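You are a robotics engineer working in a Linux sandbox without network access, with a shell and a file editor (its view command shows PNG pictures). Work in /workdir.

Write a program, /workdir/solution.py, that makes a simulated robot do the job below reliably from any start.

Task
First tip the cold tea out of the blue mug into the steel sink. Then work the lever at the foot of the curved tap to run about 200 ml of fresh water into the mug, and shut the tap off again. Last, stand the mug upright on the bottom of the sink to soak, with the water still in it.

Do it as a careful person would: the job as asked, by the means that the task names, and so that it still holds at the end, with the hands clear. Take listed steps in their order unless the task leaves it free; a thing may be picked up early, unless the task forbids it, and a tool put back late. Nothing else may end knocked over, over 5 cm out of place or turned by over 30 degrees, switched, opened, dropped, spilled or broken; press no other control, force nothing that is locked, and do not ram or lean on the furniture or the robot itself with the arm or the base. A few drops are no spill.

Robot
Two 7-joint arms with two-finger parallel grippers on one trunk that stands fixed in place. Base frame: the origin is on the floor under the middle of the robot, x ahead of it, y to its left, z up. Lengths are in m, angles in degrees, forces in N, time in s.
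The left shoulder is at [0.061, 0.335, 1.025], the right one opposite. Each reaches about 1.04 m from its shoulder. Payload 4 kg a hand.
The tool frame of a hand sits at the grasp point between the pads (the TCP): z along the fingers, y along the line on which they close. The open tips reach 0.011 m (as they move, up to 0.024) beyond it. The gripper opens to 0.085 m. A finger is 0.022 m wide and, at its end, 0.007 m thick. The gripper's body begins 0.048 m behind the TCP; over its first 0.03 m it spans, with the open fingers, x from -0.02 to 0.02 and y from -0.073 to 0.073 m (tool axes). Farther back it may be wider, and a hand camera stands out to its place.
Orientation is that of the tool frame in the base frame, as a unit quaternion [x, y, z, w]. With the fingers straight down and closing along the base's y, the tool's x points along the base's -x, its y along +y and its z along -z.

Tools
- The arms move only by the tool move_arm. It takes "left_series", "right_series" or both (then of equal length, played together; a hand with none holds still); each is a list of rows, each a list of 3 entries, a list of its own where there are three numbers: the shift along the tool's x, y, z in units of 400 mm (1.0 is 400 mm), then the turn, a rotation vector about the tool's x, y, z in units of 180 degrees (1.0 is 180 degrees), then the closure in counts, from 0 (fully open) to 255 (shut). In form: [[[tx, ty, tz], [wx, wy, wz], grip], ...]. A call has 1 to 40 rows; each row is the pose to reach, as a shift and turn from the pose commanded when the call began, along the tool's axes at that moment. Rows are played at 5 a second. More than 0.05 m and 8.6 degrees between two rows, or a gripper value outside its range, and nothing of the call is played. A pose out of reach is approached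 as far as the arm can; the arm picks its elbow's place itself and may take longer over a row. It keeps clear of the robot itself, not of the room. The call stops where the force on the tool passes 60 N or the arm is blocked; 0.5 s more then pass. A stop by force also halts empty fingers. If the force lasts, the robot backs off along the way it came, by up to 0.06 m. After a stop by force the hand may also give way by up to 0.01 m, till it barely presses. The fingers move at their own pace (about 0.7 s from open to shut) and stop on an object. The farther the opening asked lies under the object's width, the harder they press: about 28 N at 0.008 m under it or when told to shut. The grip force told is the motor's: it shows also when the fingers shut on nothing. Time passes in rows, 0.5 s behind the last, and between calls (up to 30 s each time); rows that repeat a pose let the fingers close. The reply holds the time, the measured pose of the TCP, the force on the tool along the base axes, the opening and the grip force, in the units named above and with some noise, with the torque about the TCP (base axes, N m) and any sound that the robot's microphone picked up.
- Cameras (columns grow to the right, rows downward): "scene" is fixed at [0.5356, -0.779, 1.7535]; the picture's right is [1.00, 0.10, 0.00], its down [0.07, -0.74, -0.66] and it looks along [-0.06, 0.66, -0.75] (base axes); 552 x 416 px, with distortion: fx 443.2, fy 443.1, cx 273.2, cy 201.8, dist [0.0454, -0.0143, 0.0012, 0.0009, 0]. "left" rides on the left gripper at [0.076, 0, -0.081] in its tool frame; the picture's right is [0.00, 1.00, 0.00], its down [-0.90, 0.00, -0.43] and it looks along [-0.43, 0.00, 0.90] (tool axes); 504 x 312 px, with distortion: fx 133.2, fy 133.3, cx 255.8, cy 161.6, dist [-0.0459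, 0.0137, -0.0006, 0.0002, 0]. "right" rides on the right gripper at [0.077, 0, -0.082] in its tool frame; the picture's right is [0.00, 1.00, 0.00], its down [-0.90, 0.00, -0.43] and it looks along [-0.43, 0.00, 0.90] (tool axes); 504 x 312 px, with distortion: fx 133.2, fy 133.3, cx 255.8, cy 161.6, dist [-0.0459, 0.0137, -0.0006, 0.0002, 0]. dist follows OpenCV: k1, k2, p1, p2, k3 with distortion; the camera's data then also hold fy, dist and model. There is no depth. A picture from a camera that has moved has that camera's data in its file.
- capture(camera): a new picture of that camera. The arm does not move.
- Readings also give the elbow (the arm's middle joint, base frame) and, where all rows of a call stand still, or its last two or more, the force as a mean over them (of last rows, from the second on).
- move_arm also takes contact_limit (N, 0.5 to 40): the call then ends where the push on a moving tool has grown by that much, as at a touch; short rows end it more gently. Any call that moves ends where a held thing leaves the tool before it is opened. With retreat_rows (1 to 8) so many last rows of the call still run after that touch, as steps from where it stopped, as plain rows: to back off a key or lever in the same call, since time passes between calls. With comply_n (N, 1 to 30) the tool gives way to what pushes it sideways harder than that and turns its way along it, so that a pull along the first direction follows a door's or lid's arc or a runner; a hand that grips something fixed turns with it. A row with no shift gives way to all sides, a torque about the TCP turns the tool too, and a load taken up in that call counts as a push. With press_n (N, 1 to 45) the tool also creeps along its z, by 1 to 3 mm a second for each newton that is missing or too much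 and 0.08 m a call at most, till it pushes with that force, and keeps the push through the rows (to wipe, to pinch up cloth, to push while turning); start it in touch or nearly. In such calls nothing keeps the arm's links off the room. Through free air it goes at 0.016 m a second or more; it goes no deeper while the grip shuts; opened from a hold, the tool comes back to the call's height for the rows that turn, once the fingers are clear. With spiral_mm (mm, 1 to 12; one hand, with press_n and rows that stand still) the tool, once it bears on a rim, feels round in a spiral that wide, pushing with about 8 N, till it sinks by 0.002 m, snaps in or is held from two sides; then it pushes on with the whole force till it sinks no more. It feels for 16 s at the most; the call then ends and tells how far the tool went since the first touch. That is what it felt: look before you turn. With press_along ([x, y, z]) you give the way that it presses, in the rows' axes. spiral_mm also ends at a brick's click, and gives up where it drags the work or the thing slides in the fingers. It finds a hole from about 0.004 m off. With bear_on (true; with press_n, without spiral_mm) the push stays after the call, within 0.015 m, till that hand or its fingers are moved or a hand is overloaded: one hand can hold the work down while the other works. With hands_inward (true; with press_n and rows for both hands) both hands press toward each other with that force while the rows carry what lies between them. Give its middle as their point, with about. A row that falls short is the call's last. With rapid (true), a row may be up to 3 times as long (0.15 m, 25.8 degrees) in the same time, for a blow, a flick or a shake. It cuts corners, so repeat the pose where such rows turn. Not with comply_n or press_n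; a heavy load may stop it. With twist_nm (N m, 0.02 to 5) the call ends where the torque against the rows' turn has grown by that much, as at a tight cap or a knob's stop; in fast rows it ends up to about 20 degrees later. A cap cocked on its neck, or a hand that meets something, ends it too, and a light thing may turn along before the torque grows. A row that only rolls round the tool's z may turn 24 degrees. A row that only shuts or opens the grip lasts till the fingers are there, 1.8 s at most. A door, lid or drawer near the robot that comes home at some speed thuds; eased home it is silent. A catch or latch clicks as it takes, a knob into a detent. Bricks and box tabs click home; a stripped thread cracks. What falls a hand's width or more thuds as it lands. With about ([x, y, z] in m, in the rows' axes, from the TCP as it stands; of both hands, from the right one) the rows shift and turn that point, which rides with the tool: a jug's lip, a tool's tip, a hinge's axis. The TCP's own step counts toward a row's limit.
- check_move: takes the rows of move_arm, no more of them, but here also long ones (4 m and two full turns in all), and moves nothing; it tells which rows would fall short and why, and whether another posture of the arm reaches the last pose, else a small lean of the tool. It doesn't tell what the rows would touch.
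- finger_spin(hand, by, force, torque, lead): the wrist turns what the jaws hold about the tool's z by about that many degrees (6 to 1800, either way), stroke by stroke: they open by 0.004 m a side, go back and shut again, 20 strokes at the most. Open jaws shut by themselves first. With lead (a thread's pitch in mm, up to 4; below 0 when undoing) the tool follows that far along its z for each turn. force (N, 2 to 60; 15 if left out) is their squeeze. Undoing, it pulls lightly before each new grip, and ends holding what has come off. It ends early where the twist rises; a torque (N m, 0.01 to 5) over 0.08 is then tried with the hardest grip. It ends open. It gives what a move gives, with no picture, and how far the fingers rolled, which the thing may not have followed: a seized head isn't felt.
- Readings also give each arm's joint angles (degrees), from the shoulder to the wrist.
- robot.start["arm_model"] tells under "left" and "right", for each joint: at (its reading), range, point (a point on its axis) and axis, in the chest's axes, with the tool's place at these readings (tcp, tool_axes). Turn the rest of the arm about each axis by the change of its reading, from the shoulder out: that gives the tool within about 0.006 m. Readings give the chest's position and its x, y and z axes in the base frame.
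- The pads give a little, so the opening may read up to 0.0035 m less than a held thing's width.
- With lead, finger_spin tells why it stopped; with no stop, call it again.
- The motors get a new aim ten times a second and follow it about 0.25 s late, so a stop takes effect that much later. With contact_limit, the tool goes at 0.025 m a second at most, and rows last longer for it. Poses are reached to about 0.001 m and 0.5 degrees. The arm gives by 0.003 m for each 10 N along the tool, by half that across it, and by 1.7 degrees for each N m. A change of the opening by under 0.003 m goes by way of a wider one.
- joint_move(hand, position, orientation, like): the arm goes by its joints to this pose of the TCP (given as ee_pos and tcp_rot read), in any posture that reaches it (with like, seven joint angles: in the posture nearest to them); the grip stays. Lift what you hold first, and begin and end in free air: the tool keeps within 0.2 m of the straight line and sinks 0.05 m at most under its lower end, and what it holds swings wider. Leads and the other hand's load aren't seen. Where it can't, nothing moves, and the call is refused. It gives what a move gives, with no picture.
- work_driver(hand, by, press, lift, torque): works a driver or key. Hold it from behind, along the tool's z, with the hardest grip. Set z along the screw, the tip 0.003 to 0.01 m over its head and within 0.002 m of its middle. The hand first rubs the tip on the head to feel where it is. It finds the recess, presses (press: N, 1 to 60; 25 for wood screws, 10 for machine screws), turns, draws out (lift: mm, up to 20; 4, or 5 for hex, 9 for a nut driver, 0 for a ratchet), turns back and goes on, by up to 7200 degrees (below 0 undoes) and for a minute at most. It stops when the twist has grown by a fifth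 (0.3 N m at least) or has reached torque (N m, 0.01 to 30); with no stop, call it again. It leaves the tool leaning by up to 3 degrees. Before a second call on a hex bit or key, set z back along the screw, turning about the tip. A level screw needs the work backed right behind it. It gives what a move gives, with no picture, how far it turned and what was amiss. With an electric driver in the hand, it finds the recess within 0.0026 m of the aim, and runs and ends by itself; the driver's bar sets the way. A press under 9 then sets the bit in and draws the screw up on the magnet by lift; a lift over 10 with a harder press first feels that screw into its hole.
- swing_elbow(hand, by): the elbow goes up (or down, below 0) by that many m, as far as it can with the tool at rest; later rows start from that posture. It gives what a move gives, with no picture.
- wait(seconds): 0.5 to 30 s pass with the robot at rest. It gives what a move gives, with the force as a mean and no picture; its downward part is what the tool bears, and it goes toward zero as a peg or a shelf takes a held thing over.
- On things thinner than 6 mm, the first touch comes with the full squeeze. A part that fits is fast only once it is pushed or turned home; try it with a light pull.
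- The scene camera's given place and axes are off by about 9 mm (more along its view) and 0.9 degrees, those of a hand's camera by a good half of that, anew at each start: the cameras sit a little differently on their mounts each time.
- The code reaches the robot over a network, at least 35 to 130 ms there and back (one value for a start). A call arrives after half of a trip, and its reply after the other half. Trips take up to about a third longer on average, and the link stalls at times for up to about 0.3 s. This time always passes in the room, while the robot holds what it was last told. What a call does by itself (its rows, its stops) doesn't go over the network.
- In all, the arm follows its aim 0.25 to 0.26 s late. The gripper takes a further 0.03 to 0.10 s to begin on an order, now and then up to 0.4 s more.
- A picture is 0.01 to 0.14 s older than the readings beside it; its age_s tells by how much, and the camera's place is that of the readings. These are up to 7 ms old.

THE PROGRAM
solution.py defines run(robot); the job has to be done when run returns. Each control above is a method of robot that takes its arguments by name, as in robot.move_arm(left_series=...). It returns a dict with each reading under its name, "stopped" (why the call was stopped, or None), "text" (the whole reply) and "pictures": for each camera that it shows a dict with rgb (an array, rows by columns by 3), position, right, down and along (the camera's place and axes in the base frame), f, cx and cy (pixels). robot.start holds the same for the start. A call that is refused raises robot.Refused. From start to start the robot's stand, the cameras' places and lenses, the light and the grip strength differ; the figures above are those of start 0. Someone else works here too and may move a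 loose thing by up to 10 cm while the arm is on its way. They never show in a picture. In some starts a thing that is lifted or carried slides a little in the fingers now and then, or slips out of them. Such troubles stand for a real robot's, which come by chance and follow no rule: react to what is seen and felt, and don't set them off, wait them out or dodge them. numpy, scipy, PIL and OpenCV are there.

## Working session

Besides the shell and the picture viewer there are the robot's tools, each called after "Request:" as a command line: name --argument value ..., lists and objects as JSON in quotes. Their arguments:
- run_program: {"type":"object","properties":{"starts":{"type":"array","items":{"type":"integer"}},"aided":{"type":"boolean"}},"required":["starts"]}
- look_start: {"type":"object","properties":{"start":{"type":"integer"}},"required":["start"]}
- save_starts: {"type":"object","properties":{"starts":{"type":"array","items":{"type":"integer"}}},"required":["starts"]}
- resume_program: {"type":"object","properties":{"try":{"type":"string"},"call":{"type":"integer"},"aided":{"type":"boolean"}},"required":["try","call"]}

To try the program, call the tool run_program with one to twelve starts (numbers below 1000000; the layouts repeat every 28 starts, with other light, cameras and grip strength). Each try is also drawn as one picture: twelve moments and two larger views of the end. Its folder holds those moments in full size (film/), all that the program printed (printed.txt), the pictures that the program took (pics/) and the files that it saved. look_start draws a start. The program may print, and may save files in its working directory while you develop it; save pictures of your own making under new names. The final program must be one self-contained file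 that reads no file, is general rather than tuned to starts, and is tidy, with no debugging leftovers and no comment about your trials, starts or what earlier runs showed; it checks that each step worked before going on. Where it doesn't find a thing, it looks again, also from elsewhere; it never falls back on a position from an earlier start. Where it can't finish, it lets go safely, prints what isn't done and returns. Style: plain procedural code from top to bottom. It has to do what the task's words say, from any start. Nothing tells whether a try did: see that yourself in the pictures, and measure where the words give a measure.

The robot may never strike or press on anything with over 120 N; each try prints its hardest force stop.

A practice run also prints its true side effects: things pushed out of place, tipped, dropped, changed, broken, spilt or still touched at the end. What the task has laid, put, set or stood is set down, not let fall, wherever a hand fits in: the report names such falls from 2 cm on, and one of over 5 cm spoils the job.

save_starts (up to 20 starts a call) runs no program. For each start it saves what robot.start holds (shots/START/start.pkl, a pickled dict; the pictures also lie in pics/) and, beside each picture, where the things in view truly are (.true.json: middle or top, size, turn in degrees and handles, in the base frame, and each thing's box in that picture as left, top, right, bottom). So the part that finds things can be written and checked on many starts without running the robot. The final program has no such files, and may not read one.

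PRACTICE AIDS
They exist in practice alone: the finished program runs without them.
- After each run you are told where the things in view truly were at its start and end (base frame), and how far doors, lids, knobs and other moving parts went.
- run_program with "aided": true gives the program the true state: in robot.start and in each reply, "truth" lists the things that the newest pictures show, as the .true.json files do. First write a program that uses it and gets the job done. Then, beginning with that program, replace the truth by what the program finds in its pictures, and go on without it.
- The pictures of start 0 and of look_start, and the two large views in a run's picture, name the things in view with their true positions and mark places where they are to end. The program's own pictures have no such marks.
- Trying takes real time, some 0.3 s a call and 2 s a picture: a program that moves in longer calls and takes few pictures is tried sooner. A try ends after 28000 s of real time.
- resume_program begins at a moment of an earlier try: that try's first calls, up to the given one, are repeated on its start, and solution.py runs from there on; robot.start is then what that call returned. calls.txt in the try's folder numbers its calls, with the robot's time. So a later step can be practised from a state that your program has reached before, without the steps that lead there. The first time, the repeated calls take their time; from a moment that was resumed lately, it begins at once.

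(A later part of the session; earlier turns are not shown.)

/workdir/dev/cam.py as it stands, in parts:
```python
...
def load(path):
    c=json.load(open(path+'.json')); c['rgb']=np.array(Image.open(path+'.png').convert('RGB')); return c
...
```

Request:
run_program --starts '[100,101,102,103,104,105,106,107,108,109,110,111]'

```text
start 100: the program ran to its end; ended at 160 s after 70 calls; force stops 0; side effects: none; picture: runs/012_start100/film.png
truly, at the start (base frame, m): mug middle [0.72, -0.218, 0.946], turned -90.0 degrees; sink bowl top [0.805, 0.17, 0.731], turned -90.0 degrees; printed tea towel middle [0.612, -0.088, 0.901]; plastic cup middle [0.582, 0.474, 0.901], turned -89.0 degrees; sponge middle [0.635, -0.6, 0.896]
truly, at the end (base frame, m): mug middle [0.888, 0.148, 0.778], turned -37.0 degrees; sink bowl top [0.805, 0.17, 0.731], turned -90.0 degrees; printed tea towel middle [0.612, -0.088, 0.901]; tap spout middle [0.966, 0.048, 1.117], turned to 0.0 degrees (shut 0.0, open 85.0); tap lever middle [0.917, -0.021, 0.95], turned to 0.0 degrees (shut 0.0, open 28.0); plastic cup middle [0.683, 0.474, 0.901], turned -42.0 degrees; plastic cup middle [0.582, 0.474, 0.901], turned -89.0 degrees; beer bottle middle [0.758, -0.343, 1.011], turned -65.0 degrees; tall plastic cup middle [0.647, 0.541, 0.911], turned 83.0 degrees; bottle stopper middle [0.688, -0.335, 0.911], turned -94.0 degrees; sponge middle [0.635, -0.6, 0.896]; spray trigger middle [0.895, -0.207, 1.127], turned to -0.0 degrees (shut 0.0, open 22.0); chopping board middle [0.731, -0.233, 0.891], turned -95.0 degrees; microfibre cloth middle [0.926, -0.161, 0.905]
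truly, parts that move: tap spout turns from 0 (shut) to 85 (open) degrees: 0 at the start, 0 to 0 on the way, 0 at the end; tap lever turns from 0 (shut) to 28 (open) degrees: 0 at the start, 0 to 5.1 on the way, 0 at the end; spray trigger turns from 0 (shut) to 22 (open) degrees: -0 at the start, -0 to -0 on the way, -0 at the end
Done: the tap is shut and the mug stands in the sink with about 194 ml of water.

start 101: the program ran to its end; ended at 160 s after 69 calls; force stops 0; side effects: none; picture: runs/012_start101/film.png
truly, at the start (base frame, m): mug middle [0.67, -0.218, 0.946], turned -90.0 degrees; sink bowl top [0.755, 0.17, 0.731], turned -90.0 degrees; plastic cup middle [0.532, 0.474, 0.901], turned -89.0 degrees; sponge middle [0.585, -0.6, 0.896]; plastic cup middle [0.633, 0.474, 0.901], turned -42.0 degrees; printed tea towel middle [0.562, -0.088, 0.901]; used plastic cup middle [0.585, -0.785, 0.944], turned -90.0 degrees; tall plastic cup middle [0.52, 0.572, 0.911], turned 36.0 degrees; tall plastic cup middle [0.597, 0.541, 0.911], turned 83.0 degrees; used plastic cup middle [0.65, -0.705, 0.944], turned -90.0 degrees
truly, at the end (base frame, m): mug middle [0.84, 0.149, 0.778], turned -37.0 degrees; sink bowl top [0.755, 0.17, 0.731], turned -90.0 degrees; printed tea towel middle [0.562, -0.088, 0.901]; tap spout middle [0.916, 0.048, 1.117], turned to 0.0 degrees (shut 0.0, open 85.0); tap lever middle [0.867, -0.021, 0.95], turned to 0.2 degrees (shut 0.0, open 28.0); plastic cup middle [0.633, 0.474, 0.901], turned -42.0 degrees; plastic cup middle [0.532, 0.474, 0.901], turned -89.0 degrees; beer bottle middle [0.708, -0.343, 1.011], turned -65.0 degrees; bottle stopper middle [0.638, -0.335, 0.911],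 turned -94.0 degrees; sponge middle [0.585, -0.6, 0.896]; soap bottle cap middle [0.853, -0.327, 1.143], turned -67.0 degrees; spray trigger middle [0.845, -0.207, 1.127], turned to -0.0 degrees (shut 0.0, open 22.0); chopping board middle [0.681, -0.233, 0.891], turned -95.0 degrees; microfibre cloth middle [0.876, -0.161, 0.905]
truly, parts that move: tap spout turns from 0 (shut) to 85 (open) degrees: 0 at the start, 0 to 0 on the way, 0 at the end; tap lever turns from 0 (shut) to 28 (open) degrees: 0 at the start, 0 to 5.8 on the way, 0.2 at the end; spray trigger turns from 0 (shut) to 22 (open) degrees: -0 at the start, -0 to -0 on the way, -0 at the end
Done: the tap is shut and the mug stands in the sink with about 203 ml of water.

start 102: the program ran to its end; ended at 152 s after 69 calls; force stops 0; side effects: none; picture: runs/012_start102/film.png
truly, at the start (base frame, m): mug middle [0.67, -0.268, 0.946], turned -90.0 degrees; sink bowl top [0.755, 0.12, 0.731], turned -90.0 degrees; printed tea towel middle [0.562, -0.138, 0.901]; plastic cup middle [0.532, 0.424, 0.901], turned -89.0 degrees; sponge middle [0.585, -0.65, 0.896]; plastic cup middle [0.633, 0.424, 0.901], turned -42.0 degrees
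truly, at the end (base frame, m): mug middle [0.831, 0.098, 0.778], turned -37.0 degrees; sink bowl top [0.755, 0.12, 0.731], turned -90.0 degrees; tap spout middle [0.916, -0.002, 1.117], turned to 0.0 degrees (shut 0.0, open 85.0); printed tea towel middle [0.562, -0.138, 0.901]; tap lever middle [0.867, -0.071, 0.95], turned to 0.0 degrees (shut 0.0, open 28.0); plastic cup middle [0.633, 0.424, 0.901], turned -42.0 degrees; beer bottle middle [0.708, -0.393, 1.011], turned -65.0 degrees; plastic cup middle [0.532, 0.424, 0.901], turned -89.0 degrees; bottle stopper middle [0.638, -0.385, 0.911], turned -94.0 degrees; soap bottle cap middle [0.853, -0.377, 1.143], turned -67.0 degrees; tall plastic cup middle [0.597, 0.491, 0.911], turned 83.0 degrees; plastic cup middle [0.852, 0.429, 0.901], turned 52.0 degrees; spray trigger middle [0.845, -0.257, 1.127], turned to -0.0 degrees (shut 0.0, open 22.0); sponge middle [0.585, -0.65, 0.896]; chopping board middle [0.681, -0.283, 0.891], turned -95.0 degrees; microfibre cloth middle [0.876, -0.211, 0.905]
truly, parts that move: spray trigger turns from 0 (shut) to 22 (open) degrees: -0 at the start, -0 to -0 on the way, -0 at the end; tap spout turns from 0 (shut) to 85 (open) degrees: 0 at the start, 0 to 0 on the way, 0 at the end; tap lever turns from 0 (shut) to 28 (open) degrees: 0 at the start, 0 to 6.1 on the way, 0 at the end
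Done: the tap is shut and the mug stands in the sink with about 214 ml of water.

start 103: the program ran to its end; ended at 162 s after 69 calls; force stops 0; side effects: none; picture: runs/012_start103/film.png
truly, at the start (base frame, m): mug middle [0.72, -0.218, 0.946], turned -90.0 degrees; sink bowl top [0.805, 0.17, 0.731], turned -90.0 degrees; sponge middle [0.635, -0.6, 0.896]; plastic cup middle [0.582, 0.474, 0.901], turned -89.0 degrees; used plastic cup middle [0.635, -0.785, 0.944], turned -90.0 degrees; printed tea towel middle [0.612, -0.088, 0.901]; used plastic cup middle [0.7, -0.705, 0.944], turned -90.0 degrees
truly, at the end (base frame, m): mug middle [0.888, 0.15, 0.778], turned -37.0 degrees; sink bowl top [0.805, 0.17, 0.731], turned -90.0 degrees; printed tea towel middle [0.612, -0.088, 0.901]; tap spout middle [0.966, 0.048, 1.117], turned to 0.0 degrees (shut 0.0, open 85.0); tap lever middle [0.917, -0.021, 0.95], turned to 0.1 degrees (shut 0.0, open 28.0); beer bottle middle [0.758, -0.343, 1.011], turned -65.0 degrees; bottle stopper middle [0.688, -0.335, 0.911], turned -94.0 degrees; plastic cup middle [0.902, 0.479, 0.901], turned 52.0 degrees; sponge middle [0.635, -0.6, 0.896]; spray trigger middle [0.895, -0.207, 1.127], turned to -0.0 degrees (shut 0.0, open 22.0); chopping board middle [0.731, -0.233, 0.891], turned -95.0 degrees; microfibre cloth middle [0.926, -0.161, 0.905]
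truly, parts that move: tap spout turns from 0 (shut) to 85 (open) degrees: 0 at the start, 0 to 0 on the way, 0 at the end; tap lever turns from 0 (shut) to 28 (open) degrees: 0 at the start, 0 to 5.4 on the way, 0.1 at the end; spray trigger turns from 0 (shut) to 22 (open) degrees: -0 at the start, -0 to -0 on the way, -0 at the end
Done: the tap is shut and the mug stands in the sink with about 203 ml of water.

start 104: the program ran to its end; ended at 150 s after 68 calls; force stops 0; side effects: none; picture: runs/012_start104/film.png
truly, at the start (base frame, m): mug middle [0.67, -0.218, 0.946], turned -90.0 degrees; sink bowl top [0.755, 0.17, 0.731], turned -90.0 degrees; sponge middle [0.585, -0.6, 0.896]; used plastic cup middle [0.585, -0.785, 0.944], turned -90.0 degrees; used plastic cup middle [0.65, -0.705, 0.944], turned -90.0 degrees
truly, at the end (base frame, m): mug middle [0.831, 0.149, 0.778], turned -37.0 degrees; sink bowl top [0.755, 0.17, 0.731], turned -90.0 degrees; tap spout middle [0.916, 0.048, 1.117], turned to -0.0 degrees (shut 0.0, open 85.0); printed tea towel middle [0.562, -0.088, 0.901]; tap lever middle [0.867, -0.02, 0.95], turned to 0.0 degrees (shut 0.0, open 28.0); beer bottle middle [0.708, -0.343, 1.011], turned -65.0 degrees; plastic cup middle [0.753, 0.477, 0.901], turned 5.0 degrees; bottle stopper middle [0.638, -0.335, 0.911], turned -94.0 degrees; sponge middle [0.585, -0.6, 0.896]; tall plastic cup middle [0.596, 0.542, 0.911], turned 83.0 degrees; soap bottle cap middle [0.853, -0.327, 1.143], turned -67.0 degrees; plastic cup middle [0.852, 0.479, 0.901], turned 52.0 degrees; spray trigger middle [0.845, -0.206, 1.127], turned to -0.0 degrees (shut 0.0, open 22.0); plastic cup middle [0.731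, 0.55, 0.901], turned 177.0 degrees; chopping board middle [0.681, -0.233, 0.891], turned -95.0 degrees; microfibre cloth middle [0.876, -0.161, 0.905]
truly, parts that move: tap spout turns from 0 (shut) to 85 (open) degrees: 0 at the start, 0 to 0 on the way, -0 at the end; tap lever turns from 0 (shut) to 28 (open) degrees: 0 at the start, 0 to 5.8 on the way, 0 at the end; spray trigger turns from 0 (shut) to 22 (open) degrees: -0 at the start, -0 to -0 on the way, -0 at the end
Done: the tap is shut and the mug stands in the sink with about 189 ml of water.

start 105: the program ran to its end; ended at 159 s after 69 calls; force stops 0; side effects: none; picture: runs/012_start105/film.png
truly, at the start (base frame, m): mug middle [0.67, -0.268, 0.946], turned -90.0 degrees; sink bowl top [0.755, 0.12, 0.731], turned -90.0 degrees; sponge middle [0.585, -0.65, 0.896]; used plastic cup middle [0.585, -0.835, 0.944], turned -90.0 degrees; used plastic cup middle [0.65, -0.755, 0.944], turned -90.0 degrees; bottle stopper middle [0.638, -0.385, 0.911], turned -92.0 degrees; sink plug middle [0.67, -0.65, 0.898], turned -90.0 degrees; printed tea towel middle [0.562, -0.138, 0.901]; plastic cup middle [0.532, 0.424, 0.901], turned -89.0 degrees
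truly, at the end (base frame, m): mug middle [0.838, 0.097, 0.778], turned -37.0 degrees; sink bowl top [0.755, 0.12, 0.731], turned -90.0 degrees; tap spout middle [0.916, -0.002, 1.117], turned to 0.0 degrees (shut 0.0, open 85.0); printed tea towel middle [0.562, -0.138, 0.901]; tap lever middle [0.867, -0.071, 0.95], turned to 0.1 degrees (shut 0.0, open 28.0); plastic cup middle [0.633, 0.424, 0.901], turned -42.0 degrees; beer bottle middle [0.708, -0.393, 1.011], turned -65.0 degrees; plastic cup middle [0.532, 0.424, 0.901], turned -89.0 degrees; bottle stopper middle [0.638, -0.385, 0.911], turned -94.0 degrees; tall plastic cup middle [0.597, 0.491, 0.911], turned 83.0 degrees; soap bottle cap middle [0.853, -0.377, 1.143], turned -67.0 degrees; spray trigger middle [0.845, -0.257, 1.127], turned to -0.0 degrees (shut 0.0, open 22.0); sponge middle [0.585, -0.65, 0.896]; chopping board middle [0.681, -0.283, 0.891], turned -95.0 degrees; microfibre cloth middle [0.876, -0.211, 0.905]
truly, parts that move: spray trigger turns from 0 (shut) to 22 (open) degrees: -0 at the start, -0 to -0 on the way, -0 at the end; tap spout turns from 0 (shut) to 85 (open) degrees: 0 at the start, 0 to 0 on the way, 0 at the end; tap lever turns from 0 (shut) to 28 (open) degrees: 0 at the start, 0 to 5.3 on the way, 0.1 at the end
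Done: the tap is shut and the mug stands in the sink with about 187 ml of water.

start 106: the program ran to its end; ended at 157 s after 70 calls; force stops 0; side effects: none; picture: runs/012_start106/film.png
truly, at the start (base frame, m): mug middle [0.72, -0.218, 0.946], turned -90.0 degrees; sink bowl top [0.805, 0.17, 0.731], turned -90.0 degrees; sponge middle [0.635, -0.6, 0.896]; used plastic cup middle [0.635, -0.785, 0.944], turned -90.0 degrees
truly, at the end (base frame, m): mug middle [0.888, 0.148, 0.778], turned -36.0 degrees; sink bowl top [0.805, 0.17, 0.731], turned -90.0 degrees; tap spout middle [0.966, 0.048, 1.117], turned to -0.0 degrees (shut 0.0, open 85.0); printed tea towel middle [0.612, -0.088, 0.901]; tap lever middle [0.917, -0.021, 0.95], turned to 0.2 degrees (shut 0.0, open 28.0); plastic cup middle [0.582, 0.474, 0.901], turned -89.0 degrees; beer bottle middle [0.758, -0.343, 1.011], turned -65.0 degrees; bottle stopper middle [0.688, -0.335, 0.911], turned -94.0 degrees; sponge middle [0.635, -0.6, 0.896]; spray trigger middle [0.895, -0.207, 1.127], turned to -0.0 degrees (shut 0.0, open 22.0); chopping board middle [0.731, -0.233, 0.891], turned -95.0 degrees; microfibre cloth middle [0.926, -0.161, 0.905]
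truly, parts that move: tap spout turns from 0 (shut) to 85 (open) degrees: 0 at the start, 0 to 0 on the way, -0 at the end; tap lever turns from 0 (shut) to 28 (open) degrees: 0 at the start, 0 to 5.6 on the way, 0.2 at the end; spray trigger turns from 0 (shut) to 22 (open) degrees: -0 at the start, -0 to -0 on the way, -0 at the end
Done: the tap is shut and the mug stands in the sink with about 213 ml of water.

start 107: the program ran to its end; ended at 172 s after 75 calls; force stops 0; side effects: none; picture: runs/012_start107/film.png
truly, at the start (base frame, m): mug middle [0.67, -0.218, 0.946], turned -90.0 degrees; sink bowl top [0.755, 0.17, 0.731], turned -90.0 degrees; sponge middle [0.585, -0.6, 0.896]; used plastic cup middle [0.585, -0.785, 0.944], turned -90.0 degrees; used plastic cup middle [0.65, -0.705, 0.944], turned -90.0 degrees; sink plug middle [0.67, -0.6, 0.898], turned -90.0 degrees; printed tea towel middle [0.562, -0.088, 0.901]; bottle stopper middle [0.638, -0.335, 0.911], turned -92.0 degrees
truly, at the end (base frame, m): mug middle [0.841, 0.147, 0.778], turned -38.0 degrees; sink bowl top [0.755, 0.17, 0.731], turned -90.0 degrees; tap spout middle [0.916, 0.048, 1.117], turned to 0.0 degrees (shut 0.0, open 85.0); printed tea towel middle [0.562, -0.088, 0.901]; tap lever middle [0.867, -0.021, 0.95], turned to 0.1 degrees (shut 0.0, open 28.0); plastic cup middle [0.532, 0.474, 0.901], turned -89.0 degrees; beer bottle middle [0.708, -0.343, 1.011], turned -65.0 degrees; bottle stopper middle [0.638, -0.335, 0.911], turned -94.0 degrees; sponge middle [0.585, -0.6, 0.896]; soap bottle cap middle [0.853, -0.327, 1.143], turned -67.0 degrees; spray trigger middle [0.845, -0.207, 1.127], turned to -0.0 degrees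 (shut 0.0, open 22.0); chopping board middle [0.681, -0.233, 0.891], turned -95.0 degrees; microfibre cloth middle [0.876, -0.161, 0.905]
truly, parts that move: tap spout turns from 0 (shut) to 85 (open) degrees: 0 at the start, 0 to 0 on the way, 0 at the end; tap lever turns from 0 (shut) to 28 (open) degrees: 0 at the start, 0 to 5.9 on the way, 0.1 at the end; spray trigger turns from 0 (shut) to 22 (open) degrees: -0 at the start, -0 to -0 on the way, -0 at the end
Done: the tap is shut and the mug stands in the sink with about 218 ml of water.

start 108: the program ran to its end; ended at 157 s after 68 calls; force stops 0; side effects: none; picture: runs/012_start108/film.png
truly, at the start (base frame, m): mug middle [0.67, -0.218, 0.946], turned -90.0 degrees; sink bowl top [0.755, 0.17, 0.731], turned -90.0 degrees; printed tea towel middle [0.562, -0.088, 0.901]; sponge middle [0.585, -0.6, 0.896]; plastic cup middle [0.532, 0.474, 0.901], turned -89.0 degrees; used plastic cup middle [0.585, -0.785, 0.944], turned -90.0 degrees; used plastic cup middle [0.65, -0.705, 0.944], turned -90.0 degrees; sink plug middle [0.67, -0.6, 0.898], turned -90.0 degrees
truly, at the end (base frame, m): mug middle [0.837, 0.149, 0.778], turned -37.0 degrees; sink bowl top [0.755, 0.17, 0.731], turned -90.0 degrees; printed tea towel middle [0.562, -0.088, 0.901]; tap spout middle [0.916, 0.048, 1.117], turned to 0.0 degrees (shut 0.0, open 85.0); tap lever middle [0.867, -0.021, 0.95], turned to 0.2 degrees (shut 0.0, open 28.0); plastic cup middle [0.532, 0.474, 0.901], turned -89.0 degrees; beer bottle middle [0.708, -0.343, 1.011], turned -65.0 degrees; bottle stopper middle [0.638, -0.335, 0.911], turned -94.0 degrees; sponge middle [0.585, -0.6, 0.896]; soap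 bottle cap middle [0.853, -0.327, 1.143], turned -67.0 degrees; plastic cup middle [0.852, 0.479, 0.901], turned 52.0 degrees; spray trigger middle [0.845, -0.207, 1.127], turned to -0.0 degrees (shut 0.0, open 22.0); chopping board middle [0.681, -0.233, 0.891], turned -95.0 degrees
truly, parts that move: tap spout turns from 0 (shut) to 85 (open) degrees: 0 at the start, 0 to 0 on the way, 0 at the end; tap lever turns from 0 (shut) to 28 (open) degrees: 0 at the start, 0 to 5.8 on the way, 0.2 at the end; spray trigger turns from 0 (shut) to 22 (open) degrees: -0 at the start, -0 to -0 on the way, -0 at the end
Done: the tap is shut and the mug stands in the sink with about 203 ml of water.

start 109: the program ran to its end; ended at 159 s after 69 calls; force stops 0; side effects: none; picture: runs/012_start109/film.png
truly, at the start (base frame, m): mug middle [0.67, -0.218, 0.946], turned -90.0 degrees; sink bowl top [0.755, 0.17, 0.731], turned -90.0 degrees; sponge middle [0.585, -0.6, 0.896]; used plastic cup middle [0.585, -0.785, 0.944], turned -90.0 degrees; used plastic cup middle [0.65, -0.705, 0.944], turned -90.0 degrees; sink plug middle [0.67, -0.6, 0.898], turned -90.0 degrees; bottle stopper middle [0.638, -0.335, 0.911], turned -92.0 degrees
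truly, at the end (base frame, m): mug middle [0.84, 0.147, 0.778], turned -37.0 degrees; sink bowl top [0.755, 0.17, 0.731], turned -90.0 degrees; tap spout middle [0.916, 0.048, 1.117], turned to 0.0 degrees (shut 0.0, open 85.0); printed tea towel middle [0.562, -0.088, 0.901]; tap lever middle [0.867, -0.021, 0.95], turned to 0.1 degrees (shut 0.0, open 28.0); plastic cup middle [0.532, 0.474, 0.901], turned -89.0 degrees; beer bottle middle [0.708, -0.343, 1.011], turned -65.0 degrees; bottle stopper middle [0.638, -0.335, 0.911], turned -94.0 degrees; sponge middle [0.585, -0.6, 0.896]; soap bottle cap middle [0.853, -0.327, 1.143], turned -67.0 degrees; spray trigger middle [0.845, -0.207, 1.127], turned to -0.0 degrees (shut 0.0, open 22.0); chopping board middle [0.681, -0.233, 0.891], turned -95.0 degrees; microfibre cloth middle [0.876, -0.161, 0.905]
truly, parts that move: tap spout turns from 0 (shut) to 85 (open) degrees: 0 at the start, 0 to 0 on the way, 0 at the end; tap lever turns from 0 (shut) to 28 (open) degrees: 0 at the start, 0 to 5.5 on the way, 0.1 at the end; spray trigger turns from 0 (shut) to 22 (open) degrees: -0 at the start, -0 to -0 on the way, -0 at the end
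Done: the tap is shut and the mug stands in the sink with about 208 ml of water.

start 110: the program ran to its end; ended at 184 s after 90 calls; force stops 0; side effects: none; picture: runs/012_start110/film.png
truly, at the start (base frame, m): mug middle [0.67, -0.218, 0.946], turned -90.0 degrees; sink bowl top [0.755, 0.17, 0.731], turned -90.0 degrees; sponge middle [0.585, -0.6, 0.896]; used plastic cup middle [0.585, -0.785, 0.944], turned -90.0 degrees; printed tea towel middle [0.562, -0.088, 0.901]; used plastic cup middle [0.65, -0.705, 0.944], turned -90.0 degrees; sink plug middle [0.67, -0.6, 0.898], turned -90.0 degrees
truly, at the end (base frame, m): mug middle [0.837, 0.15, 0.778], turned -37.0 degrees; sink bowl top [0.755, 0.17, 0.731], turned -90.0 degrees; tap spout middle [0.916, 0.048, 1.117], turned to 0.0 degrees (shut 0.0, open 85.0); printed tea towel middle [0.562, -0.088, 0.901]; tap lever middle [0.867, -0.021, 0.95], turned to 0.1 degrees (shut 0.0, open 28.0); plastic cup middle [0.532, 0.474, 0.901], turned -89.0 degrees; beer bottle middle [0.708, -0.343, 1.011], turned -65.0 degrees; bottle stopper middle [0.638, -0.335, 0.911], turned -94.0 degrees; sponge middle [0.585, -0.6, 0.896]; soap bottle cap middle [0.853, -0.327, 1.143], turned -67.0 degrees; spray trigger middle [0.845, -0.207, 1.127], turned to -0.0 degrees (shut 0.0, open 22.0); chopping board middle [0.681, -0.233, 0.891], turned -95.0 degrees; microfibre cloth middle [0.876, -0.161, 0.905]
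truly, parts that move: tap spout turns from 0 (shut) to 85 (open) degrees: 0 at the start, 0 to 0 on the way, 0 at the end; tap lever turns from 0 (shut) to 28 (open) degrees: 0 at the start, 0 to 6.1 on the way, 0.1 at the end; spray trigger turns from 0 (shut) to 22 (open) degrees: -0 at the start, -0 to -0 on the way, -0 at the end
Trouble: the mug's rim is not to be seen in the hand.
Done: the tap is shut and the mug stands in the sink with about 216 ml of water.

start 111: the program ran to its end; ended at 160 s after 69 calls; force stops 0; side effects: none; picture: runs/012_start111/film.png
truly, at the start (base frame, m): mug middle [0.67, -0.218, 0.946], turned -90.0 degrees; sink bowl top [0.755, 0.17, 0.731], turned -90.0 degrees; sponge middle [0.585, -0.6, 0.896]; plastic cup middle [0.532, 0.474, 0.901], turned -89.0 degrees; used plastic cup middle [0.65, -0.705, 0.944], turned -90.0 degrees; sink plug middle [0.67, -0.6, 0.898], turned -90.0 degrees; plastic cup middle [0.633, 0.474, 0.901], turned -42.0 degrees; tall plastic cup middle [0.52, 0.572, 0.911], turned 36.0 degrees; bottle stopper middle [0.638, -0.335, 0.911], turned -92.0 degrees; printed tea towel middle [0.562, -0.088, 0.901]; tall plastic cup middle [0.597, 0.541, 0.911], turned 83.0 degrees
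truly, at the end (base frame, m): mug middle [0.84, 0.148, 0.778], turned -37.0 degrees; sink bowl top [0.755, 0.17, 0.731], turned -90.0 degrees; tap spout middle [0.916, 0.048, 1.117], turned to 0.0 degrees (shut 0.0, open 85.0); printed tea towel middle [0.562, -0.088, 0.901]; tap lever middle [0.867, -0.021, 0.95], turned to 0.0 degrees (shut 0.0, open 28.0); plastic cup middle [0.633, 0.474, 0.901], turned -42.0 degrees; plastic cup middle [0.532, 0.474, 0.901], turned -89.0 degrees; beer bottle middle [0.708, -0.343, 1.011], turned -65.0 degrees; plastic cup middle [0.753, 0.476, 0.901], turned 5.0 degrees; bottle stopper middle [0.638, -0.335, 0.911], turned -94.0 degrees; sponge middle [0.585, -0.6, 0.896]; tall plastic cup middle [0.597, 0.541, 0.911], turned 83.0 degrees; soap bottle cap middle [0.853, -0.327, 1.143], turned -67.0 degrees; plastic cup middle [0.852, 0.479, 0.901], turned 52.0 degrees; spray trigger middle [0.845, -0.207, 1.127], turned to -0.0 degrees (shut 0.0, open 22.0); plastic cup middle [0.731, 0.549, 0.901], turned 177.0 degrees
truly, parts that move: tap spout turns from 0 (shut) to 85 (open) degrees: 0 at the start, 0 to 0 on the way, 0 at the end; tap lever turns from 0 (shut) to 28 (open) degrees: 0 at the start, 0 to 5.8 on the way, 0 at the end; spray trigger turns from 0 (shut) to 22 (open) degrees: -0 at the start, -0 to -0 on the way, -0 at the end
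Done: the tap is shut and the mug stands in the sink with about 215 ml of water.
```

```bash
cd /workdir && cut -c1-230 runs/012_start110/log.txt | head -90; cat runs/012_start110/printed.txt
```

```text
   0.0 #1 joint_move right [0.4505, -0.4199, 1.2395] F [0.1, -0.7, -0.4] M [0.0, -0.02, -0.04] 0.0851 [32, -18, 54, 95, -20, 66, 53]  
  10.4 #2 move_arm right [0.4505, -0.42, 1.2396] F [1.0, -1.0, -0.2] M [0.04, -0.02, 0.03] 0.0851 [32, -18, 54, 95, -20, 66, 53]  
  11.2 #3 capture right [] []
  11.2 #4 joint_move left [0.4702, 0.0801, 1.2205] F [1.1, 0.3, -0.3] M [0.01, 0.01, 0.0] 0.0852 [49, 0, -4, 91, 39, 64, -62]  
  22.6 #5 move_arm left [0.4702, 0.0799, 1.2203] F [0.2, -0.5, 0.7] M [0.03, -0.04, -0.01] 0.0852 [49, 0, -4, 91, 39, 64, -62]  
  23.5 #6 capture left [] []
  23.5 fit -> ([ 0.005   0.0062 -0.0025], 0.9643)
  23.5 fit -> ([ 0.0015  0.0057 -0.0047], 0.9524)
  23.5 fit -> ([ 0.7651 -0.0233  0.8789  0.9193 -0.0048  0.0031  0.0024 -0.0061  0.008  -0.0021], 0.7542)
  23.5 #7 joint_move left [0.5968, 0.0495, 1.1658] F [0.1, -0.2, 0.7] M [0.0, 0.0, 0.0] 0.0852 [17, 17, 10, 85, 128, -56, -105]  
  35.6 #8 move_arm left [0.5967, 0.0495, 1.1661] F [0.6, -0.5, 0.2] M [-0.02, 0.01, -0.01] 0.0852 [17, 16, 10, 85, 128, -56, -105]  
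  36.4 #9 capture left [] []
  36.4 fit -> ([ 0.7657 -0.0232  0.8808  0.8795 -0.0015  0.003   0.0037 -0.004   0.0075 -0.0013], 0.6639)
  36.4 find_stream -> [0.0705 0.1828 0.071 ]
  36.4 #10 move_arm left [0.6157, -0.0251, 1.1092] F [-0.2, -0.1, -0.1] M [0.02, 0.02, 0.02] 0.0852 [22, 25, 7, 84, 126, -48, -103]  
  38.0 #11 move_arm left [0.6155, -0.0244, 1.109] F [-0.4, 0.3, 1.0] M [-0.02, 0.0, -0.03] 0.0852 [22, 24, 7, 84, 125, -48, -103]  
  38.8 #12 capture left [] []
  38.8 search_mug -> [ 0.6684 -0.2047  0.9918]
  38.8 #13 move_arm right [0.4503, -0.4199, 1.2397] F [-0.5, -0.2, -0.4] M [0.01, -0.01, 0.01] 0.0851 [32, -18, 54, 95, -20, 66, 53]  
  39.9 #14 capture right [] []
  39.9 handle_azimuth -> -90
  39.9 #15 move_arm left [0.6336, -0.1375, 1.0165] F [1.4, -0.7, 0.4] M [0.0, 0.0, -0.01] 0.0852 [27, 37, -1, 84, 111, -30, -90]  
  41.7 #16 move_arm left [0.6343, -0.1372, 1.0167] F [1.3, 0.5, 0.6] M [0.0, 0.0, 0.02] 0.0852 [27, 37, -1, 84, 111, -30, -90]  
  42.5 #17 capture left [] []
  42.5 fit -> ([ 0.669  -0.1999  0.9936], 0.8229)
  42.5 #18 move_arm left [0.6454, -0.1537, 1.0016] F [-0.7, 0.2, 0.0] M [-0.03, 0.0, 0.04] 0.0852 [28, 40, -1, 81, 110, -30, -90]  
  44.6 #19 move_arm left [0.6453, -0.1535, 1.0017] F [0.4, -0.3, -0.9] M [0.0, 0.02, -0.02] 0.0852 [28, 40, -1, 81, 110, -30, -90]  
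  45.5 #20 capture left [] []
  45.5 fit -> ([ 0.6692 -0.2003  0.9932], 0.8438)
  45.5 #21 move_arm left [0.6672, -0.1976, 0.9661] F [0.5, 0.2, 1.1] M [-0.01, 0.0, -0.02] 0.0852 [32, 48, 0, 73, 110, -28, -92]  
  48.7 #22 move_arm left [0.6677, -0.1971, 0.9668] F [0.1, 0.5, -0.8] M [0.04, -0.02, -0.04] 0.0771 [31, 48, 1, 72, 110, -28, -92]  
  50.1 grasp_mug -> ([ 0.6679 -0.1976  0.9672], rot[-64.1  36.    0. ])
  50.1 #23 move_arm left [0.6673, -0.1973, 1.0421] F [0.9, -0.5, -4.0] M [0.06, 0.04, 0.0] 0.0779 [35, 43, 8, 67, 120, -36, -107]  
  51.8 #24 move_arm left [0.6676, -0.197, 1.0414] F [1.0, -0.4, -4.2] M [0.05, 0.02, -0.01] 0.0779 [35, 43, 7, 67, 120, -36, -107]  
  52.6 #25 capture left [] []
  52.6 fit -> ([ 0.6599 -0.2074  1.0752], 0.3333)
  52.6 #26 move_arm left [0.6677, -0.1973, 1.0062] F [0.9, -0.2, 1.7] M [-0.1, -0.06, 0.06] 0.0779 [33, 45, 4, 70, 115, -32, -99]  
  54.5 #27 move_arm left [0.6672, -0.1969, 1.0062] F [1.1, -1.0, -2.0] M [-0.01, 0.0, 0.04] 0.0779 [33, 45, 4, 71, 114, -32, -99] stopped in row 3 (left hand): the force on the tool changed by as much as was asked; the commanded p
  55.8 #28 move_arm left [0.6672, -0.1969, 1.0062] F [-0.1, -0.4, -1.1] M [-0.01, 0.01, 0.0] 0.0853 [33, 45, 4, 71, 114, -32, -99]  
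  57.2 #29 move_arm left [0.6362, -0.1326, 1.06] F [0.0, 0.1, 0.4] M [0.02, 0.06, -0.01] 0.0853 [30, 34, 4, 80, 115, -36, -98]  
  59.2 #30 move_arm left [0.6152, -0.0251, 1.1119] F [0.7, -0.4, 0.0] M [0.02, -0.03, 0.01] 0.0853 [24, 25, 11, 83, 124, -50, -102]  
  60.8 #31 joint_move left [0.5979, 0.0507, 1.1683] F [1.7, 0.2, -0.4] M [-0.02, -0.01, 0.01] 0.0853 [20, 17, 14, 85, 127, -57, -104]  
  62.2 #32 move_arm left [0.6165, -0.0258, 1.1115] F [0.3, 0.1, 0.4] M [0.02, -0.01, -0.01] 0.0853 [25, 25, 11, 83, 124, -49, -102]  
  63.4 #33 move_arm left [0.6161, -0.0254, 1.1115] F [0.2, -0.4, 0.1] M [0.04, -0.02, 0.01] 0.0853 [25, 25, 11, 83, 123, -49, -102]  
  64.2 #34 capture left [] []
  64.2 search_mug -> [ 0.6684 -0.2047  0.9918]
  64.2 #35 move_arm right [0.4503, -0.4199, 1.2397] F [-1.0, 0.5, -0.8] M [-0.01, 0.03, -0.04] 0.0851 [32, -18, 54, 95, -20, 66, 53]  
  65.5 #36 capture right [] []
  65.5 handle_azimuth -> -90
  65.5 #37 move_arm left [0.636, -0.1373, 1.0183] F [0.1, -0.6, 0.4] M [0.02, -0.02, 0.0] 0.0853 [28, 37, 1, 83, 110, -32, -90]  
  67.2 #38 move_arm left [0.6361, -0.1371, 1.0182] F [-0.4, 0.3, 0.5] M [-0.02, 0.02, -0.01] 0.0853 [28, 37, 1, 83, 110, -32, -90]  
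  68.0 #39 capture left [] []
  68.0 fit -> ([ 0.669  -0.2016  0.9936], 0.8125)
  68.0 #40 move_arm left [0.6466, -0.1561, 1.0029] F [-0.7, -0.4, 0.0] M [-0.01, -0.03, 0.01] 0.0853 [30, 40, 2, 80, 110, -31, -90]  
  70.1 #41 move_arm left [0.6466, -0.1563, 1.0029] F [0.0, 0.6, 0.7] M [-0.01, 0.04, 0.01] 0.0853 [30, 40, 2, 80, 109, -31, -90]  
  70.9 #42 capture left [] []
  70.9 fit -> ([ 0.6691 -0.2022  0.9931], 0.8438)
  70.9 #43 move_arm left [0.6671, -0.1998, 0.968] F [-0.2, 0.7, -0.2] M [0.02, 0.0, -0.01] 0.0853 [33, 48, 2, 72, 109, -29, -92]  
  74.1 #44 move_arm left [0.6677, -0.1994, 0.9684] F [0.4, 1.5, 2.0] M [0.02, 0.01, 0.01] 0.0773 [33, 48, 2, 72, 109, -29, -92]  
  75.9 grasp_mug -> ([ 0.6678 -0.1995  0.9671], rot[-64.1  36.    0. ])
  75.9 #45 move_arm left [0.6672, -0.1988, 1.043] F [0.1, 0.2, -4.8] M [-0.01, -0.02, -0.02] 0.0773 [37, 43, 10, 67, 117, -37, -107]  
  77.7 #46 move_arm left [0.6675, -0.1989, 1.0425] F [-0.8, -0.5, -4.6] M [0.0, -0.03, 0.01] 0.0773 [37, 43, 10, 67, 117, -37, -107]  
  78.6 #47 capture left [] []
  78.6 fit -> ([ 0.669  -0.2031  1.0665], 0.7188)
  78.6 inspect_mug -> ([ 0.022   0.0005 -0.0106], True)
  78.6 #48 move_arm left [0.7579, 0.1493, 0.9573] F [0.4, 0.7, -4.2] M [0.01, 0.1, -0.02] 0.0773 [40, 42, 30, 106, -7, -25, -17]  
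  84.8 #49 move_arm left [0.758, 0.149, 0.9573] F [-0.2, -0.1, -5.3] M [0.01, 0.06, 0.0] 0.0773 [40, 42, 30, 106, -6, -25, -17]  
  85.7 #50 capture left [] []
  85.7 fit -> ([0.7577 0.1488 0.9829], 0.8125)
  85.7 inspect_mug -> ([ 0.0229  0.0002 -0.0115], True)
  85.7 #51 move_arm left [0.7584, 0.1497, 0.9577] F [-0.1, 0.0, -4.7] M [0.05, 0.1, 0.0] 0.0773 [30, 42, 14, 108, -19, -35, -44]  
  88.5 #52 move_arm left [0.7572, 0.1501, 0.9575] F [-0.6, -1.0, -4.0] M [0.05, -0.02, 0.04] 0.0773 [16, 41, -7, 107, -28, -40, -85]  
  93.1 #53 move_arm left [0.7578, 0.1502, 0.9586] F [-0.5, -0.1, -2.9] M [0.0, 0.08, 0.01] 0.0773 [6, 44, -23, 107, -33, -45, -117]  
  99.0 weigh -> 297.84
  99.0 #55 move_arm left [0.7579, 0.1492, 0.9574] F [-0.3, -0.1, -3.1] M [0.01, -0.01, -0.01] 0.0773 [41, 44, 30, 108, -10, -33, -16]  
 103.7 #56 move_arm left [0.758, 0.149, 0.9582] F [-0.2, -0.6, -2.9] M [0.02, 0.05, 0.01] 0.0773 [41, 44, 30, 108, -10, -33, -16]  
 104.6 #57 capture left [] []
 104.6 fit -> ([0.7557 0.1491 0.9839], 0.6979)
 104.6 inspect_mug -> ([ 0.023   0.     -0.0117], False)
 104.6 #58 joint_move right [0.5944, 0.0047, 1.1856] F [-0.4, 0.1, 0.0] M [-0.03, 0.01, -0.05] 0.0851 [41, 22, -14, 74, 53, 64, -70]  
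 112.0 #59 move_arm right [0.7553, -0.01, 1.0533] F [-0.1, -0.4, 0.4] M [0.0, 0.03, 0.0] 0.0523 [32, 41, -10, 66, 58, 47, -70]  
 113.8 #60 move_arm right [0.8019, -0.0134, 1.0119] F [-0.7, 0.1, 0.1] M [0.03, 0.02, 0.03] 0.0519 [30, 48, -9, 60, 58, 44, -69]  
 116.8 #61 move_arm right [0.8014, -0.0149, 1.0121] F [-1.7, -3.1, 1.0] M [0.13, 0.04, 0.22] 0.0225 [30, 48, -9, 60, 58, 44, -69]  
 118.8 take_lever -> ([ 0.8014 -0.0149  1.0121], rot[-6.1 40.  -4.2])
 118.8 #62 move_arm left [0.758, 0.149, 0.9581] F [0.9, -0.2, -3.2] M [0.04, 0.02, 0.02] 0.0773 [41, 44, 30, 108, -10, -33, -16]  
 119.6 #63 capture left [] []
 119.6 fit -> ([0.7557 0.1492 0.9839], 0.6979)
 119.6 inspect_mug -> ([ 0.0231 -0.     -0.0117], False)
 119.6 #64 move_arm left [0.8354, 0.1601, 0.925] F [0.7, -1.1, -3.2] M [0.03, 0.06, 0.05] 0.0773 [22, 51, 18, 94, 16, -34, -24]  
 132.1 weigh -> 300.9
Trouble: the mug's rim is not to be seen in the hand.
Done: the tap is shut and the mug stands in the sink with about 216 ml of water.
```

View /workdir/runs/012_start110/film.png

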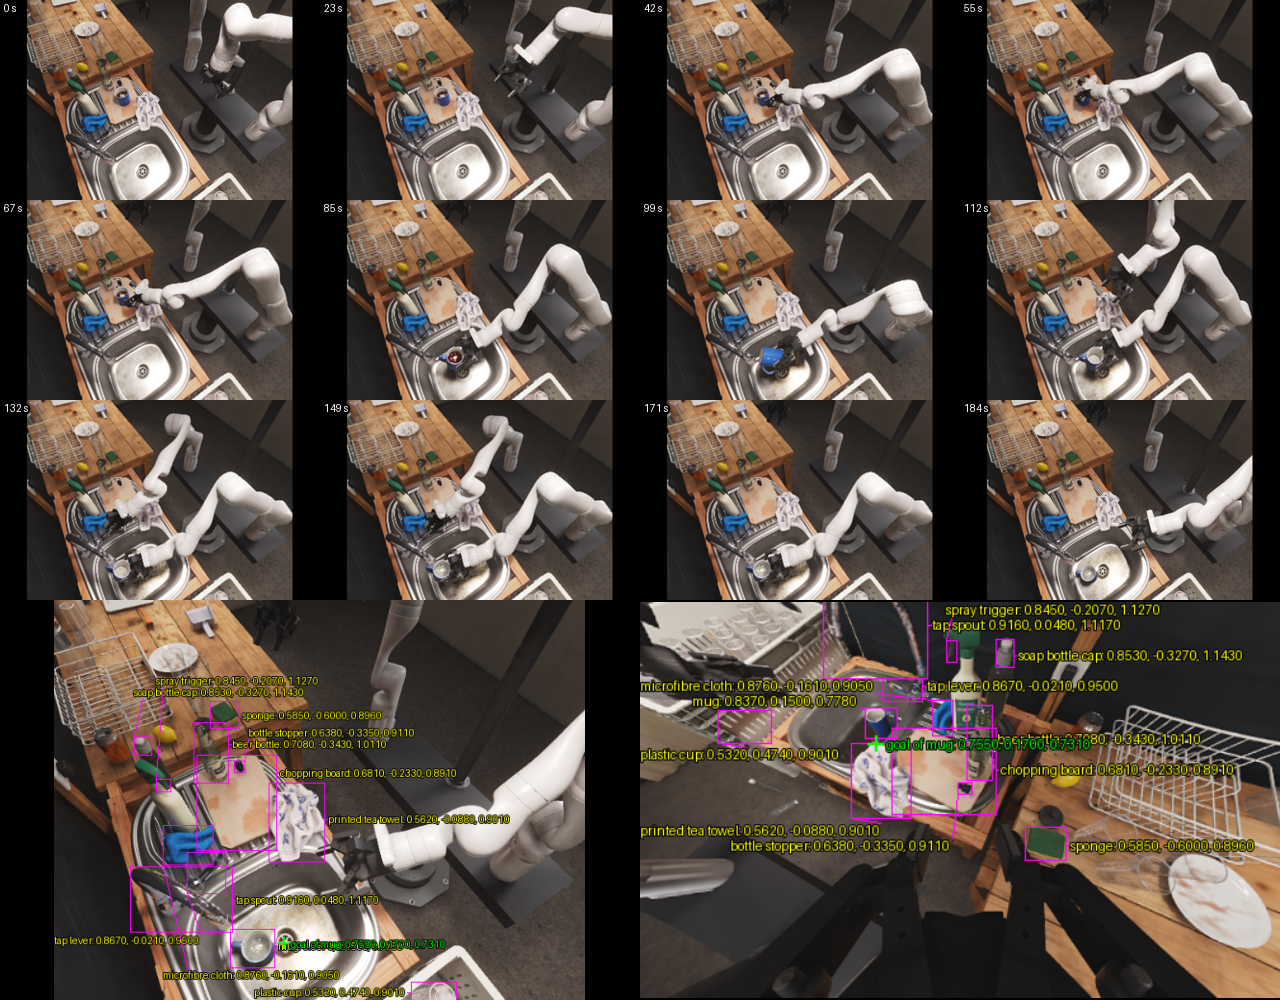

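```bash
cd /workdir && ls runs/012_start110/pics | head -40; cat dev/sheet.py; python3 - <<'E'
import pickle,numpy as np
from PIL import Image
P=pickle.load(open('/workdir/runs/012_start110/pics.pkl','rb'))
for i,p in enumerate(P): print(i,p['hand'],p['time'])
ims=[P[i]['rgb'] for i in (6,7,12)]
Image.fromarray(np.vstack(ims)).resize((504*2,312*3*2),Image.LANCZOS).crop((0,0,1008,1872)).resize((756,1404)).save('/tmp/v.png')
E
```

```text
000_left.json
000_left.png
000_right.json
000_right.png
000_scene.json
000_scene.png
004_right.json
004_right.png
008_left.json
008_left.png
012_left.json
012_left.png
015_left.json
015_left.png
017_right.json
017_right.png
021_left.json
021_left.png
024_left.json
024_left.png
030_left.json
030_left.png
041_left.json
041_left.png
043_right.json
043_right.png
047_left.json
047_left.png
050_left.json
050_left.png
056_left.json
056_left.png
060_left.json
060_left.png
070_left.json
070_left.png
078_left.json
078_left.png
103_left.json
103_left.png
import sys,glob
from PIL import Image,ImageDraw
def sheet(files,cols=3,scale=1.0,out='/tmp/v.png'):
    ims=[Image.open(f).convert('RGB') for f in files]
    w=int(max(i.width for i in ims)*scale);h=int(max(i.height for i in ims)*scale)
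    W=Image.new('RGB',(w*cols,h*((len(ims)+cols-1)//cols)))
    for k,(i,f) in enumerate(zip(ims,files)):
        j=i.resize((int(i.width*scale),int(i.height*scale)),Image.BICUBIC);ImageDraw.Draw(j).text((3,3),f.split('/')[-1],fill='yellow')
        W.paste(j,(k%cols*w,k//cols*h))
    W.save(out)
if __name__=='__main__': sheet(sys.argv[3:],int(sys.argv[1]),float(sys.argv[2]))
0 right 11.2
1 left 23.5
2 left 36.4
3 left 38.8
4 right 39.9
5 left 42.5
6 left 45.5
7 left 52.6
8 left 64.2
9 right 65.5
10 left 68.0
11 left 70.9
12 left 78.6
13 left 85.7
14 left 104.6
15 left 119.6
16 left 171.9
17 left 181.8
```

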